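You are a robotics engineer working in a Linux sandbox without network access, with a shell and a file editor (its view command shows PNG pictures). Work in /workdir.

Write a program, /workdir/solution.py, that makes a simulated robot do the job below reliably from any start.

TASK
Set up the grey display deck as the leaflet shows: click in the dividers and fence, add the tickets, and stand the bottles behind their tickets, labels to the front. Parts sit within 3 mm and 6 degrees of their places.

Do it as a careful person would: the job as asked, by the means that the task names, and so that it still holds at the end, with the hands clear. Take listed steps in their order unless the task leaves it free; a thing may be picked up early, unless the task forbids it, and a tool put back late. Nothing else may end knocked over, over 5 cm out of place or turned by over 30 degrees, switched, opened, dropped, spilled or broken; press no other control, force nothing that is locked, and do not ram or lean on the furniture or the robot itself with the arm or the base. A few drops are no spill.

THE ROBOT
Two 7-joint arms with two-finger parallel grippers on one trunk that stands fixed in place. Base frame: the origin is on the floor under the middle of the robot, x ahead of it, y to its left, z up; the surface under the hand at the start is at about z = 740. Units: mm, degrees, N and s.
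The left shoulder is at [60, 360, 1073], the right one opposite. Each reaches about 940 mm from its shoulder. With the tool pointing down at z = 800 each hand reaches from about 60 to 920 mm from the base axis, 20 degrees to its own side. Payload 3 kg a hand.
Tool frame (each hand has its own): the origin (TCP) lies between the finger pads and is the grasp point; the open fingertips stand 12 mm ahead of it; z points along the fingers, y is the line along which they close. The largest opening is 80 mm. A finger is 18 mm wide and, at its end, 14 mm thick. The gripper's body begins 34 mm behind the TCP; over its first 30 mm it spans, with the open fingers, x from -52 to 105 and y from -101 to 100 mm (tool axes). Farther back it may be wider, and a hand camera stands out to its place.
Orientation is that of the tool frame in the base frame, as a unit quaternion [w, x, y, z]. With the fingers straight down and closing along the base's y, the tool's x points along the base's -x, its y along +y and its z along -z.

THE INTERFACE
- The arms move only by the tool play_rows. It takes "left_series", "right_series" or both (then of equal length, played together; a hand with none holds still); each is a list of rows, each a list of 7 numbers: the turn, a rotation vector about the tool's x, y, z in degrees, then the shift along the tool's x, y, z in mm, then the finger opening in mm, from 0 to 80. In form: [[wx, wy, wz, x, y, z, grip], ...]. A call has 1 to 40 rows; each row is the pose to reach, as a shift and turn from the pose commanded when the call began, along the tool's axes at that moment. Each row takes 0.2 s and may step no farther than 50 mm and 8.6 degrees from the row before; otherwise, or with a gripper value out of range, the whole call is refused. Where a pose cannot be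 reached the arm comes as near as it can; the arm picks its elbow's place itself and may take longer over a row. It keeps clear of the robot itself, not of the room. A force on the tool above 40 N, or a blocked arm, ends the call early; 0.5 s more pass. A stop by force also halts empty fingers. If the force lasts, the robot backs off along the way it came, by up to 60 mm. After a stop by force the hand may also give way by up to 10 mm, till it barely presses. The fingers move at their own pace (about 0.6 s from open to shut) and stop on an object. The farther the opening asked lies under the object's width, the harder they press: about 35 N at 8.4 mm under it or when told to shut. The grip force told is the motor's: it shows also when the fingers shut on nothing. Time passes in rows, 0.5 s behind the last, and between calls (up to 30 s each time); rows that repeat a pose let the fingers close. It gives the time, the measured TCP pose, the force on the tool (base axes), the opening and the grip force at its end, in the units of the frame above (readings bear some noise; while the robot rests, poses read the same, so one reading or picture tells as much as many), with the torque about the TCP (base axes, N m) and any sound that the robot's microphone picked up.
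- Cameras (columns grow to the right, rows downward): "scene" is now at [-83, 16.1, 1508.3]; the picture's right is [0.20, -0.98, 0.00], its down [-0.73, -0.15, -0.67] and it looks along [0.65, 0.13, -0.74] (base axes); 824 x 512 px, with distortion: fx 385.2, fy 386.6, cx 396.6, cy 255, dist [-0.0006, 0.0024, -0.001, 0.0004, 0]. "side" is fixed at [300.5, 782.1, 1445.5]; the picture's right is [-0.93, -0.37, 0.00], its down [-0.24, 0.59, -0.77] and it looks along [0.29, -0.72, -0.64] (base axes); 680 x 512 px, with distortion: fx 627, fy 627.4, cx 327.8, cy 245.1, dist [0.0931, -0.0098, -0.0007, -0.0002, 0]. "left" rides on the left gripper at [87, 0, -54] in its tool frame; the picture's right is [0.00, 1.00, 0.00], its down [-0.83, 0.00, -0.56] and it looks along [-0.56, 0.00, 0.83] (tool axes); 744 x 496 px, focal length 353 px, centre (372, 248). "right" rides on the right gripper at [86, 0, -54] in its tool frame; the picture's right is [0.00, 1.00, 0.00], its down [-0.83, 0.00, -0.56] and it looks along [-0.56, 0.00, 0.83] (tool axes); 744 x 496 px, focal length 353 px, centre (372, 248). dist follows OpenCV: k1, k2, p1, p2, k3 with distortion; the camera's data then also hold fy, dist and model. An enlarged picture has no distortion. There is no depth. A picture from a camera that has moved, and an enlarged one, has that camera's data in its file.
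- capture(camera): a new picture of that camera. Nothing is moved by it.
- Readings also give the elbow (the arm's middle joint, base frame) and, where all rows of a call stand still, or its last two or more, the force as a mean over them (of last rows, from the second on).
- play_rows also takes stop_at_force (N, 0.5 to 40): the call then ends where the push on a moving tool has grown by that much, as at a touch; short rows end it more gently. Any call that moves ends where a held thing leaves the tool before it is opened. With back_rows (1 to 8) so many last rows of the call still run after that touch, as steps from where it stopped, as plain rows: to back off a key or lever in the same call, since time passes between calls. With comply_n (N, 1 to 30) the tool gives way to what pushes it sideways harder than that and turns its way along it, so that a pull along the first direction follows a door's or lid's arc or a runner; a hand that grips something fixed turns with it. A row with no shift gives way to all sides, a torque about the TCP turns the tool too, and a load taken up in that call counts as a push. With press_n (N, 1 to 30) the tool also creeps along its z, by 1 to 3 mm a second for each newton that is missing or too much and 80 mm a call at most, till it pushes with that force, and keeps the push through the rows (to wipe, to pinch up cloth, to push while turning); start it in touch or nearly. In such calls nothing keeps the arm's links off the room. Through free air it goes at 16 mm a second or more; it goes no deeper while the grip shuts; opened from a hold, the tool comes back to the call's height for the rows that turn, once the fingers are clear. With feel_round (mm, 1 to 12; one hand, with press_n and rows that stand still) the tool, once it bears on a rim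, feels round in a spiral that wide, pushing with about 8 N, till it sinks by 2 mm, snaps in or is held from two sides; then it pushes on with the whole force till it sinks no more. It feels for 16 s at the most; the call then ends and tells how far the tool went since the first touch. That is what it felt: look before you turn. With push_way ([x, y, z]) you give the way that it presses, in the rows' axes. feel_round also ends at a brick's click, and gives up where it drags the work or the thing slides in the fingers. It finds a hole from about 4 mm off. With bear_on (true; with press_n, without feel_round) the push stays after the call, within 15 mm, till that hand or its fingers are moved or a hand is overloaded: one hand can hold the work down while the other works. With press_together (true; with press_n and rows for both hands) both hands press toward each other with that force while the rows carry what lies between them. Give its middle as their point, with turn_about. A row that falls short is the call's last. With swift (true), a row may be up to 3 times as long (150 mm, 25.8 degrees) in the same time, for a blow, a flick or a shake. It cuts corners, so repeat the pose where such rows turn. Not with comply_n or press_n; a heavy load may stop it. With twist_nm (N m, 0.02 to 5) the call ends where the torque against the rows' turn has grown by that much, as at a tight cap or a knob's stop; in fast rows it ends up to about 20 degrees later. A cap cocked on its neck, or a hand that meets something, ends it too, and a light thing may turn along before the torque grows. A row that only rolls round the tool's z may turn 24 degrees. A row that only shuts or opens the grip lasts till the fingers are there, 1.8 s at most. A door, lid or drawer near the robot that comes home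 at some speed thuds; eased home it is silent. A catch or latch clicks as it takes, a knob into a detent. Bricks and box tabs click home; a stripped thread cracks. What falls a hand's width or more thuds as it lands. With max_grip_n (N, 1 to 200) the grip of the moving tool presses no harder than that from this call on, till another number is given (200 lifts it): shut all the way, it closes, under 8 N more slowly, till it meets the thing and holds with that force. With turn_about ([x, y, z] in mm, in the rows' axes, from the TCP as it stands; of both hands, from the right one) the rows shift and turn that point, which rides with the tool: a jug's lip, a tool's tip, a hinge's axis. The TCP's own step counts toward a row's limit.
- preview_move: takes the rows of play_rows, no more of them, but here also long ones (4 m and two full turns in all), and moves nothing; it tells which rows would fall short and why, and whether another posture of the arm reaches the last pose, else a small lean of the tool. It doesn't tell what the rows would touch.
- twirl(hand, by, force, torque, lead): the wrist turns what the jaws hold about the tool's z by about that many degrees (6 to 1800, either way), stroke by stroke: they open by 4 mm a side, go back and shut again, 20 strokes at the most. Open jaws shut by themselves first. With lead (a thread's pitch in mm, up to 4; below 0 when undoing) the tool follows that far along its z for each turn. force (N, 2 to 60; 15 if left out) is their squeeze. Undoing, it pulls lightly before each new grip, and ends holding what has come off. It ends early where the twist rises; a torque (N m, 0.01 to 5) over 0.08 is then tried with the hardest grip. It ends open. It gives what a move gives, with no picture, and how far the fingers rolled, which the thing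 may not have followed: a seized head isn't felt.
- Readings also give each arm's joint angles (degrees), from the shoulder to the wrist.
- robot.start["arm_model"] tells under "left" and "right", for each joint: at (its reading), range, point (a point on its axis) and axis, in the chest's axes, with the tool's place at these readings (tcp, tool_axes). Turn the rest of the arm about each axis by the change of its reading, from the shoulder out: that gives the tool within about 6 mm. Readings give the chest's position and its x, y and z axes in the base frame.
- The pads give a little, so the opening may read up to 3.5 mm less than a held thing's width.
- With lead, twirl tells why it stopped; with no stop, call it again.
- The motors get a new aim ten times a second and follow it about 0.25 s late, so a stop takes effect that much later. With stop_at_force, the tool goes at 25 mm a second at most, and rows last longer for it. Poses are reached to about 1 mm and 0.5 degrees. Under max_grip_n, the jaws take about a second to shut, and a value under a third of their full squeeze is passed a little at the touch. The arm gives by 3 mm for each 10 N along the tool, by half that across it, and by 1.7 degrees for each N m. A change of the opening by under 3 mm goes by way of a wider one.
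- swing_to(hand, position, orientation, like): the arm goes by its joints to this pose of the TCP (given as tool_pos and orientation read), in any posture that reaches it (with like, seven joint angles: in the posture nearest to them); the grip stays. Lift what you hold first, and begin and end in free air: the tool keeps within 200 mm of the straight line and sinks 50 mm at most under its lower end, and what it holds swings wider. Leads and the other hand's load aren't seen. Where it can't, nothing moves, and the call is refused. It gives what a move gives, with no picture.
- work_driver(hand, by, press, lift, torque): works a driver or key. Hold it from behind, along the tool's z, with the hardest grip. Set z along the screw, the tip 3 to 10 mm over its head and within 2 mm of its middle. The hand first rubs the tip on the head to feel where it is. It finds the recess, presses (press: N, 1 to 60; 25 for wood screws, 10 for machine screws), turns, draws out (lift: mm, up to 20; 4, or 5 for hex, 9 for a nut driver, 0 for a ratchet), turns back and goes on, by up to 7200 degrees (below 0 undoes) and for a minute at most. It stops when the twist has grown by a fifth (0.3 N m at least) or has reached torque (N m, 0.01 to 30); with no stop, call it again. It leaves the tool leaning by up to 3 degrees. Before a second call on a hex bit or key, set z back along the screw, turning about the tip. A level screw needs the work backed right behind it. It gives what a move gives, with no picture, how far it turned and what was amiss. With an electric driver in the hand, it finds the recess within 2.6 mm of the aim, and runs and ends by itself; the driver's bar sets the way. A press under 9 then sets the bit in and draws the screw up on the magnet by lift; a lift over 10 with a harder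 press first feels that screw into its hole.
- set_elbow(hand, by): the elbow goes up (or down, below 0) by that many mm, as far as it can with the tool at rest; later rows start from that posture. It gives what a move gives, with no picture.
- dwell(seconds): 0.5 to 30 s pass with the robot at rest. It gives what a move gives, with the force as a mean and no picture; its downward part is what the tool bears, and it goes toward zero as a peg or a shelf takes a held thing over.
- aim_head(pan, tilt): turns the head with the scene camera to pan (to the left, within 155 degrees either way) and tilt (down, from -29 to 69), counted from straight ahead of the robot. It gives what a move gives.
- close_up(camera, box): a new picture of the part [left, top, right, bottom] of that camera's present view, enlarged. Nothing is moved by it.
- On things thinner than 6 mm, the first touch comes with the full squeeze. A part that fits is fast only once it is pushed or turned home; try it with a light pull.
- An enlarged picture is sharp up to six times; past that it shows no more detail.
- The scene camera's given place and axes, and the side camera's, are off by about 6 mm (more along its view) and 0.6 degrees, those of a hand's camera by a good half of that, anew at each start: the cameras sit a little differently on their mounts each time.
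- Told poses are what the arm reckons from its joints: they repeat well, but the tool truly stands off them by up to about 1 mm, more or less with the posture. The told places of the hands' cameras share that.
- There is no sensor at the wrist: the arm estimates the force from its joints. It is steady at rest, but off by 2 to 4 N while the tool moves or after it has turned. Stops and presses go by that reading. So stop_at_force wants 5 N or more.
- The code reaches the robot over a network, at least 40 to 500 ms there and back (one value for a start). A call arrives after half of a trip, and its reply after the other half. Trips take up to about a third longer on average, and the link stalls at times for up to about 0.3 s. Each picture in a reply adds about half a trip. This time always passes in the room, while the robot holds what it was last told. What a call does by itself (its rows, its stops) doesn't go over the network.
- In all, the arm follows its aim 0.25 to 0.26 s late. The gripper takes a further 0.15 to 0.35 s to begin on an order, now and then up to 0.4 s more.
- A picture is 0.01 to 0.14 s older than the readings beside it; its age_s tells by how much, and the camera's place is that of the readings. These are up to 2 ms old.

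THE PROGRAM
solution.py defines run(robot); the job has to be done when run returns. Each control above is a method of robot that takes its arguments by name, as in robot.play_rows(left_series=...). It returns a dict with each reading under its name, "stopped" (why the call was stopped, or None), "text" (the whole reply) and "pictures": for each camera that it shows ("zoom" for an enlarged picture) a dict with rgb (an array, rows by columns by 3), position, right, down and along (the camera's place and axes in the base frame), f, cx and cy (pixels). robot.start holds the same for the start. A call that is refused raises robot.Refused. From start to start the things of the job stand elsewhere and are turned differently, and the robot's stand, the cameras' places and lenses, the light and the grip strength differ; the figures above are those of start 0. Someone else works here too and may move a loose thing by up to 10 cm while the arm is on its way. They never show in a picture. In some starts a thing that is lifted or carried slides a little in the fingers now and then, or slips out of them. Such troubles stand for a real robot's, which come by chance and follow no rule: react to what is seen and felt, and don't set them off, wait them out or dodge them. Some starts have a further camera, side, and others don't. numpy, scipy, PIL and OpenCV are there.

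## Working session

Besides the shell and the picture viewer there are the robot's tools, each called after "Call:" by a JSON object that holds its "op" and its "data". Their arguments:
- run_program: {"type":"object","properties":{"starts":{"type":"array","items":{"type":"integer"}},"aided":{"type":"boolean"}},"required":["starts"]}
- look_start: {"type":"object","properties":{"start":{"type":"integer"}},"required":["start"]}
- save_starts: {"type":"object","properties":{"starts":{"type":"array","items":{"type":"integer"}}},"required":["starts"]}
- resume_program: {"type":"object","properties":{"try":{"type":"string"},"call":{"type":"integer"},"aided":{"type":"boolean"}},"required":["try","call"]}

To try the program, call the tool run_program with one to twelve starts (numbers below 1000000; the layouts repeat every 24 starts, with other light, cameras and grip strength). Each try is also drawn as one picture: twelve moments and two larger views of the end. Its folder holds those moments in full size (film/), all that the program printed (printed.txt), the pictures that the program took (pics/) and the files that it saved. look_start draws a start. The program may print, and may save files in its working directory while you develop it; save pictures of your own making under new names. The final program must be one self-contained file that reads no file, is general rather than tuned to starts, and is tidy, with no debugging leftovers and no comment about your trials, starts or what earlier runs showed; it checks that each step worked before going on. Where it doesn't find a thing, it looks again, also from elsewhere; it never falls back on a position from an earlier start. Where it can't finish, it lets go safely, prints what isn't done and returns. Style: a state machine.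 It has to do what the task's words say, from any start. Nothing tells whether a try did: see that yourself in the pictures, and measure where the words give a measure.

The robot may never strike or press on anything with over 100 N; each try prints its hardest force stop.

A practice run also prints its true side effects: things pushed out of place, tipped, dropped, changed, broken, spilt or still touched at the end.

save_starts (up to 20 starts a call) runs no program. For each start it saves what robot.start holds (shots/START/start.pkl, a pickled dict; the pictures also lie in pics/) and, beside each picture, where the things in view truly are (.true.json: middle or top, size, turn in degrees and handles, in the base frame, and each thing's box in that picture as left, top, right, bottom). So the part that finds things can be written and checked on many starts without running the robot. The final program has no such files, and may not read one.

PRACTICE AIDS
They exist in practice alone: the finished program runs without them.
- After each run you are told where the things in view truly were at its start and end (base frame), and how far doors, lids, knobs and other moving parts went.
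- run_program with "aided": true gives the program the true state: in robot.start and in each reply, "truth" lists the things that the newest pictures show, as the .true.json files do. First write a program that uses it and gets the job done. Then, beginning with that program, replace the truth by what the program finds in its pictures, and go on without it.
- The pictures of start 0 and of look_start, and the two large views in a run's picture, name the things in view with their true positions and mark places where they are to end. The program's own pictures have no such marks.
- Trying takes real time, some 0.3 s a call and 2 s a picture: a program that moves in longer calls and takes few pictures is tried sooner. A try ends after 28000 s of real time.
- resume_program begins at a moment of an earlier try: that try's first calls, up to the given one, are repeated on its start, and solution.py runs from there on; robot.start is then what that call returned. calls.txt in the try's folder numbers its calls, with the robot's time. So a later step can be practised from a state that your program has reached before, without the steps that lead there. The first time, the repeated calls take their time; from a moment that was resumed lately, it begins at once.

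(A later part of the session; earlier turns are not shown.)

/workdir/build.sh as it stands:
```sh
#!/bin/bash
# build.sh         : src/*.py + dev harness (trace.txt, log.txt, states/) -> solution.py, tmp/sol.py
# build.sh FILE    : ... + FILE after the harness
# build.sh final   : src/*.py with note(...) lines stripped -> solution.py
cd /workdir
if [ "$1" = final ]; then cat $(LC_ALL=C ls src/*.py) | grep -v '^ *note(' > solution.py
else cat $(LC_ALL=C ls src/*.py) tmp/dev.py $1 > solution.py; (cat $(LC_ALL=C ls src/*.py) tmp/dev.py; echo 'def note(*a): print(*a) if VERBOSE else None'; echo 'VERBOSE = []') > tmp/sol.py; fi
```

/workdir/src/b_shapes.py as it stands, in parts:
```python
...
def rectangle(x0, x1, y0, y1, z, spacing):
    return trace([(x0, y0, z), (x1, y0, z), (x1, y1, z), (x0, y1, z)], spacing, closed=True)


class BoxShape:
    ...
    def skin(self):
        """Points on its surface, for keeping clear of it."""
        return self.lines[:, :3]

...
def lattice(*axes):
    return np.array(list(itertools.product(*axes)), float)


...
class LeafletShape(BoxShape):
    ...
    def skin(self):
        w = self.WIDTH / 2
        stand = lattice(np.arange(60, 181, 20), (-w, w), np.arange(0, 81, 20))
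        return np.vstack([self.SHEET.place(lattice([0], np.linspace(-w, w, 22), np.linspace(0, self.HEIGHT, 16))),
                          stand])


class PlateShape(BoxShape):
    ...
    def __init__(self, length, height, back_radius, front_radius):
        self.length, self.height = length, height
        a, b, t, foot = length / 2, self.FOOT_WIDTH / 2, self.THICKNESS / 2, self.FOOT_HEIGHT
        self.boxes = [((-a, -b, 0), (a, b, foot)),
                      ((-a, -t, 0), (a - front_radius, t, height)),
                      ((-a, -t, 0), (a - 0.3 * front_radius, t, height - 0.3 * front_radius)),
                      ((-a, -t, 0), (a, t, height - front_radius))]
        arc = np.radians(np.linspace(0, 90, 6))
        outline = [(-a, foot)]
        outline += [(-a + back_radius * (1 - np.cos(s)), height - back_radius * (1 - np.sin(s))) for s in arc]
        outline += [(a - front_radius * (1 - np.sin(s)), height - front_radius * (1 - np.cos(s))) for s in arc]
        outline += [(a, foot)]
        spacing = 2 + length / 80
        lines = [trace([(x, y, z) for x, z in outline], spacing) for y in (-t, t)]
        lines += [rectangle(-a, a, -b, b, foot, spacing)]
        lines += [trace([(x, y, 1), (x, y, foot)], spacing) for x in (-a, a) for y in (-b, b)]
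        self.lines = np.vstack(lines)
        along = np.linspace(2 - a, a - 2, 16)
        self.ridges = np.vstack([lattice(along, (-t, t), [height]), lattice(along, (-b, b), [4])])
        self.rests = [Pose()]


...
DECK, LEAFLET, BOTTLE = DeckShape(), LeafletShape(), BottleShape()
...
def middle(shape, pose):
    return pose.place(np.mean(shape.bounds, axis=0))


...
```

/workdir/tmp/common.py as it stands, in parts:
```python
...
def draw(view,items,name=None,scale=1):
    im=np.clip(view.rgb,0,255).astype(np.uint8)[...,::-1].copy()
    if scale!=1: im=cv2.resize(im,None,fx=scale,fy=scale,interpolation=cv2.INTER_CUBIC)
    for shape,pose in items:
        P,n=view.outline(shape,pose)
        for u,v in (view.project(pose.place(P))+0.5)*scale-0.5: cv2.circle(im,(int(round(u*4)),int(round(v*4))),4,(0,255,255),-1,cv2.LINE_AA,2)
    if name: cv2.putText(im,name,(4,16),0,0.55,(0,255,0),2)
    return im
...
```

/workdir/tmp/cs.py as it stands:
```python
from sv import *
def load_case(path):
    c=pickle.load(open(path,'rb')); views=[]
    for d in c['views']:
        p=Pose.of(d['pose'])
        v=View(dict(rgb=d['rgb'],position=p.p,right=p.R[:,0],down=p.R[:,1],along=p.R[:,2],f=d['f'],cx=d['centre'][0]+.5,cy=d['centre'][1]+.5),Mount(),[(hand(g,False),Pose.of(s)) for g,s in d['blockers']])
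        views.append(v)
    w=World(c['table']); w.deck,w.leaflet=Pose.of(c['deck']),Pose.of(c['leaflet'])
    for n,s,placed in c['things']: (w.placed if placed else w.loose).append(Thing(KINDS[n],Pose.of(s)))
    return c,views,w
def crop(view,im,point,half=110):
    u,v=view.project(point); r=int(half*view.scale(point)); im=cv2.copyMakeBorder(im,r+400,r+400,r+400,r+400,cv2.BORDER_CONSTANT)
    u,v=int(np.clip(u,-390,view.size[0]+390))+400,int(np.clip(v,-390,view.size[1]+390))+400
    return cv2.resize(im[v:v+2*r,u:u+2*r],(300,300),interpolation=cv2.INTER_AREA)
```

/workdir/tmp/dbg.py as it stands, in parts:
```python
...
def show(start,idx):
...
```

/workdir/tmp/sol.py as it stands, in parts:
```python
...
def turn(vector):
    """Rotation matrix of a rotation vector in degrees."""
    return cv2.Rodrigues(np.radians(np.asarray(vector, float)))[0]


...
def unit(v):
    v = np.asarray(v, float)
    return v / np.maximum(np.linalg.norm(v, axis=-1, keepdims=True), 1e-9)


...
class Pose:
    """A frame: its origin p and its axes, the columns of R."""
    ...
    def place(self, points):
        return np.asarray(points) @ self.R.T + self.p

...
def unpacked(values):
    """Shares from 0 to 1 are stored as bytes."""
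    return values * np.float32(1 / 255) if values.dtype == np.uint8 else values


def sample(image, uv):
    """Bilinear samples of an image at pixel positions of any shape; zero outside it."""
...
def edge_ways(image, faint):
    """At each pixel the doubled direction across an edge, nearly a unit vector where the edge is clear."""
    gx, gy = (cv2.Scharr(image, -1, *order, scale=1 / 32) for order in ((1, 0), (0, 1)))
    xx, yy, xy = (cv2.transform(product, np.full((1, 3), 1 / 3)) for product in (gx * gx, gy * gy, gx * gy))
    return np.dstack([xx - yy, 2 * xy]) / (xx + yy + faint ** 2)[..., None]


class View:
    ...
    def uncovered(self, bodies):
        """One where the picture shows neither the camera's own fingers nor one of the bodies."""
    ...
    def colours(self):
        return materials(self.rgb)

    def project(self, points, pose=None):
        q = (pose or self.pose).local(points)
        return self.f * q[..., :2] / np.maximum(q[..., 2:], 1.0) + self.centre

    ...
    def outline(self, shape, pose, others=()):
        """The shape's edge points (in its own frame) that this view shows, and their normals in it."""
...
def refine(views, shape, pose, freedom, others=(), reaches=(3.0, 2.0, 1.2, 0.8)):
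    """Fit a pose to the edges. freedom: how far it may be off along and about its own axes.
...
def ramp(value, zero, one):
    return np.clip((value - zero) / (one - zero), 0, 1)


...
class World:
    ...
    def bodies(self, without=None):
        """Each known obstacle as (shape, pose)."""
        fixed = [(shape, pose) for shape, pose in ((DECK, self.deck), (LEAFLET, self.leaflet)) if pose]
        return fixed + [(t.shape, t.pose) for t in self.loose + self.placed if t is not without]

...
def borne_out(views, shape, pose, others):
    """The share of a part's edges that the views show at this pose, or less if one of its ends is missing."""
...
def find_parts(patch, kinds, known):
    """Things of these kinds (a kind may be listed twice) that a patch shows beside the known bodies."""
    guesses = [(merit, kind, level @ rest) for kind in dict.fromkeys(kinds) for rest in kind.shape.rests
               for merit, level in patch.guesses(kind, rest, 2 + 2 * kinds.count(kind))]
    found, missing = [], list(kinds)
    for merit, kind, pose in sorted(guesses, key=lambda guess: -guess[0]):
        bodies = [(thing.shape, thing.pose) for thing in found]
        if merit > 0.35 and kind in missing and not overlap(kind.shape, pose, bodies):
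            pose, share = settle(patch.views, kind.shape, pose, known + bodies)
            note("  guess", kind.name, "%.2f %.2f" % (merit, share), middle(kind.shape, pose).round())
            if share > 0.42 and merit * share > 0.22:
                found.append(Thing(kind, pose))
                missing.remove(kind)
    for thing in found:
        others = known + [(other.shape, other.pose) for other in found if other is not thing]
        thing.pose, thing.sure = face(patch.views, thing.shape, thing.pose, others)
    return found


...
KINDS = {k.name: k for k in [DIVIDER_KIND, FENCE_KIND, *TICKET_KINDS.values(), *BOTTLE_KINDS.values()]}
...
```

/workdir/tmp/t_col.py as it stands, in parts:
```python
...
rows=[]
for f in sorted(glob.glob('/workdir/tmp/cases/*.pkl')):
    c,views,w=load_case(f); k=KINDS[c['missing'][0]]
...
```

View /workdir/tmp/m1.png

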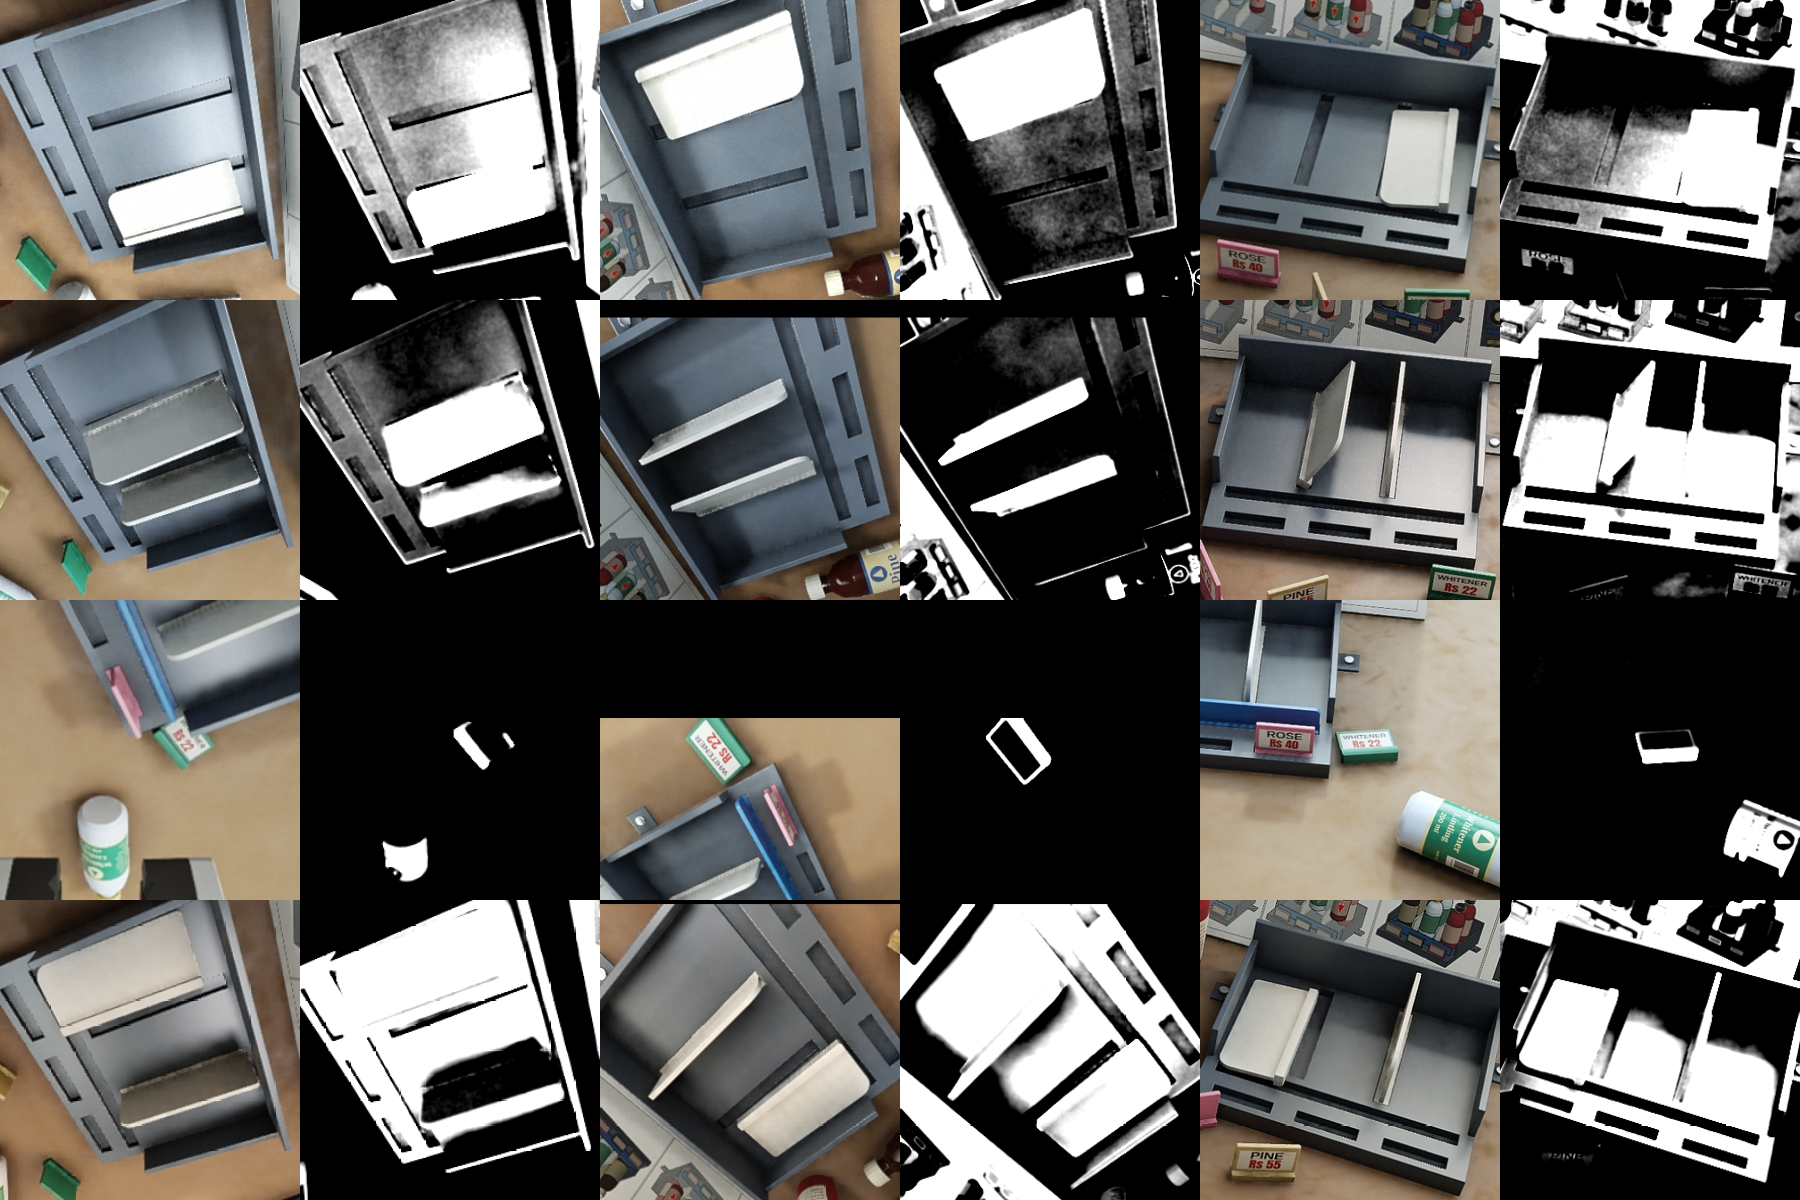

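```bash
cd /workdir && python3 - <<'E'
def sub(path,old,new,count=1):
    s=open(path).read(); assert old in s,(path,old); open(path,'w').write(s.replace(old,new,count))
sub('src/b_shapes.py','''        lines += [rectangle(-a, a, -b, b, foot, spacing)]
''','''        lines += [rectangle(-a, a, -b, b, z, spacing) for z in (0, foot)]
''')
E
cat > src/gg_hunt.py <<'E'
class Hunt:
    """Looks for a part that may lie in any way, by the colours and edges that no known body explains.
    Many poses are handled at once, as origins p and axes R."""

    def __init__(self, views, bodies, low, high):
        self.views, self.bodies, self.low, self.high = views, bodies, low, high
        self.random = np.random.default_rng(0)
        self.masks = [view.uncovered([body for body in bodies if body[0] is not DECK]) for view in views]
        self.fields = [self.new_edges(view, mask) for view, mask in zip(views, self.masks)]

    def new_edges(self, view, mask):
        scale, free = view.scale((self.low + self.high) / 2), cv2.erode(mask, np.ones((5, 5)))
        for shape, pose in self.bodies[:1]:
            points, normals = view.outline(shape, pose)
            for uv, way in zip(view.project(pose.place(points)), normals[:, ::-1] * (1, -1) * 3.5 * scale):
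                cv2.line(free, np.rint(uv - way).astype(int), np.rint(uv + way).astype(int), 0, int(2 + 2 * scale))
        edges = edge_ways(cv2.GaussianBlur(view.tone, (0, 0), 0.7 * scale), 0.025 / scale)
        return cv2.GaussianBlur(edges * unpacked(free)[..., None], (0, 0), 1.5 * scale)

    def mean(self, world, value):
        """A value's mean over the views and over the points (last axis but one) that they show."""
        total, count = 0, 0
        for i, view in enumerate(self.views):
            uv = view.project(world)
            shown = sample(self.masks[i], uv)
            total, count = total + (shown * value(i, uv)).sum(-1), count + shown.sum(-1)
        return total / np.maximum(count, 0.55 * len(self.views) * world.shape[-2])

    def paint(self, material, world):
        return self.mean(world, lambda i, uv: sample(self.views[i].colours[material], uv))

    def edges(self, world, ways):
        def along(i, uv):
            way = unit(self.views[i].project(world + ways) - uv)
            field = sample(self.fields[i], uv)
            return field[..., 0] * (way[..., 1] ** 2 - way[..., 0] ** 2) - 2 * field[..., 1] * way.prod(-1)
        return self.mean(world, along)

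    def merit(self, kind, p, R):
        def placed(points):
            return points @ R.transpose(0, 2, 1) + p[:, None]
        paints = [self.paint(material, placed(points)) for material, points in kind.paints]
        if kind.shape is BOTTLE:
            merit = (paints[0] + 0.1) * (paints[1] + 0.4) * (paints[2] + 0.3)
        else:
            lines = kind.shape.lines[::len(kind.shape.lines) // 50]
            merit = (paints[0] + 0.3) * self.edges(placed(lines[:, :3]), lines[:, 3:] @ R.transpose(0, 2, 1))
        sunk = self.low[2] - placed(kind.shape.skin[::7])[..., 2].min(1)
        return merit * ramp(sunk, 12, 2)

    def pick(self, weights, count):
        weights = np.maximum(weights, 0) + 1e-12
        return self.random.choice(len(weights), count, p=weights / weights.sum())

    def bottle_seeds(self, kind, count):
        """Poses with the middle where the colours of body or label show, pointing any way."""
        grid = lattice(*map(np.arange, self.low, self.high, (6, 6, 6)))
        paints = [self.paint(material, grid[:, None]) for material, _ in kind.paints[:2]]
        R = Rotation.random(count, self.random).as_matrix()
        return grid[self.pick(sum(paints) ** 4, count)] - R[..., 2] * self.random.uniform(10, 100, (count, 1)), R

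    def plate_seeds(self, kind, count):
        """Poses with a long edge on a line that all views agree on, rolled round that line by chance."""
        grid = lattice(*map(np.arange, self.low, self.high, (3, 3, 3)))
        grid = grid[self.paint(kind.paints[0][0], grid[:, None]) > 0.15]
        grid = np.vstack([grid, self.low])
        planes, strength = 0, 0
        for view, field in zip(self.views, self.fields):
            edge = sample(field, view.project(grid))
            angle, size = np.arctan2(edge[:, 1], edge[:, 0]) / 2, np.hypot(*edge.T)
            way = np.column_stack([-np.sin(angle), np.cos(angle)]) @ view.pose.R.T[:2]
            normal = unit(np.cross(grid - view.pose.p, way)) * np.sqrt(size)[:, None]
            planes, strength = planes + normal[:, None] * normal[..., None], strength + size
        strong = np.argsort(-strength)[:20000]
        grid, ways = grid[strong], np.linalg.eigh(planes[strong])[1][..., 0]
        line = np.linspace(-18, 18, 7)[:, None] * ways[:, None]
        chosen = self.pick(np.maximum(self.edges(grid[:, None] + line, ways[:, None]), 0) ** 5, count)
        along = ways[chosen] * self.random.choice((-1, 1), (count, 1))
        across = unit(np.cross(along, self.random.normal(size=(count, 3))))
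        R = np.stack([along, across, np.cross(along, across)], 2)
        lines = kind.shape.lines[np.abs(kind.shape.lines[:, 3]) > 0.99]
        return grid[chosen] - (R @ self.random.choice(lines[:, :3], count)[..., None])[..., 0], R

    def climb(self, kind, p, R, spread, tries=40):
        """Each pose replaced by the best of some tries near it; best first."""
        centre, count = np.mean(kind.shape.bounds, axis=0), len(p)
        steps = self.random.normal(size=(count * tries, 6)) * (self.random.random((count * tries, 6)) < 0.5) * spread
        steps[::tries] = 0
        p, R = np.repeat(p + R @ centre, tries, 0), np.repeat(R, tries, 0)
        p = p + (R @ steps[:, :3, None])[..., 0]
        R = R @ Rotation.from_rotvec(steps[:, 3:] / (np.ptp(kind.shape.bounds, axis=0)[[2, 0, 0]] / 2)).as_matrix()
        p = p - R @ centre
        merits = self.merit(kind, p, R).reshape(count, tries)
        best = (merits.argmax(1) + tries * np.arange(count))[np.argsort(-merits.max(1))]
        return p[best], R[best]

    def find(self, kind):
        """The best pose for a part of this kind, and how well the views bear it out."""
        shape, found = kind.shape, []
        p, R = (self.bottle_seeds if shape is BOTTLE else self.plate_seeds)(kind, 24000)
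        best = np.argsort(-np.concatenate([self.merit(kind, p[i::6], R[i::6])[:, None] for i in range(6)], 1).ravel())
        p, R = p[best], R[best]
        for count, spread in ((120, 7), (90, 5), (60, 4), (40, 3), (30, 3), (20, 2), (20, 1.5)):
            p, R = self.climb(kind, p[:count], R[:count], spread)
        poses = []
        for pose in map(Pose, p, R):
            if all(np.abs(pose.place(shape.skin) - other.place(shape.skin)).max() > 8 for other in poses):
                poses.append(pose)
        for pose in poses[:4]:
            for flip in [Pose()] if shape is BOTTLE else [Pose(), Pose(Z * shape.height, turn(X * 180))]:
                fit = refine(self.views, shape, pose @ flip, (5, 5, 5, 8, 5, 5 * (shape is not BOTTLE)), self.bodies, (5, 3, 2, 1.2, 0.8))[0]
                merit = self.merit(kind, fit.p[None], fit.R[None])[0]
                found.append((merit, borne_out(self.views, shape, fit, self.bodies), fit))
        return sorted(found, key=lambda f: -f[0] * f[1])


E
./build.sh; cat > tmp/t_hunt.py <<'E'
from cs import *
import time
rows=[]
for f in sys.argv[1:] or sorted(glob.glob('/workdir/tmp/cases/*.pkl')):
    c,views,w=load_case(f); k=KINDS[c['missing'][0]]; t0=time.process_time()
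    h=Hunt(views,w.bodies(),c['centre']-(170,170,0),c['centre']+(170,170,110))
    found=h.find(k)
    print(f[-22:],k.name,'%.1fs'%(time.process_time()-t0),[(x['centre'],x['tilt']) for x in c['truth'] if all(a in x['name'] for a in k.name.split())][-2:])
    for m,s,p in found[:5]: print('   %.2f %.2f'%(m,s),middle(k.shape,p).round(1),'%.0f'%p.lean)
    p=found[0][2]
    rows.append(np.hstack([crop(v,draw(v,[(k.shape,p)]),middle(k.shape,p),90) for v in views[:4]]))
cv2.imwrite('m1.png',np.vstack(rows))
E
cd tmp; python3 t_hunt.py
```

```text
p/cases/014_start3.pkl divider 4.5s []
   0.63 0.81 [743.1  91.1 763.1] 93
   0.60 0.83 [742.9  91.1 763.1] 93
   0.44 0.59 [743.1  90.9 763.1] 77
   0.41 0.60 [742.9  90.8 763.1] 77
p/cases/016_start4.pkl divider 4.8s [([705.0, 15.0, 779.0], 0), ([704.0, 73.0, 781.0], 31)]
   0.49 0.77 [704.7  71.3 780.1] 26
   0.47 0.72 [704.9  71.3 780.2] 26
   0.45 0.71 [704.1  74.  781.1] 32
   0.48 0.62 [703.7  74.2 782.6] 34
   0.33 0.47 [703.6  73.6 780.5] 142
p/cases/018_start5.pkl whitener ticket 3.4s [([679.0, -43.0, 744.0], 98)]
   0.50 0.72 [679.1 -44.1 743.7] 96
   0.50 0.71 [678.9 -44.1 744.6] 96
   0.14 0.67 [678.3 -44.4 744. ] 76
   0.13 0.66 [678.4 -44.4 744.2] 77
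p/cases/018_start8.pkl divider 5.8s [([754.0, 15.0, 779.0], 0), ([738.0, 122.0, 762.0], 95)]
   0.57 0.74 [736.8 120.7 764.3] 94
   0.56 0.74 [737.2 120.7 764.2] 93
   0.57 0.73 [736.6 121.  765.1] 91
   0.55 0.62 [737.5 121.1 763.4] 88
   0.42 0.61 [737.2 120.5 764.7] 81
```

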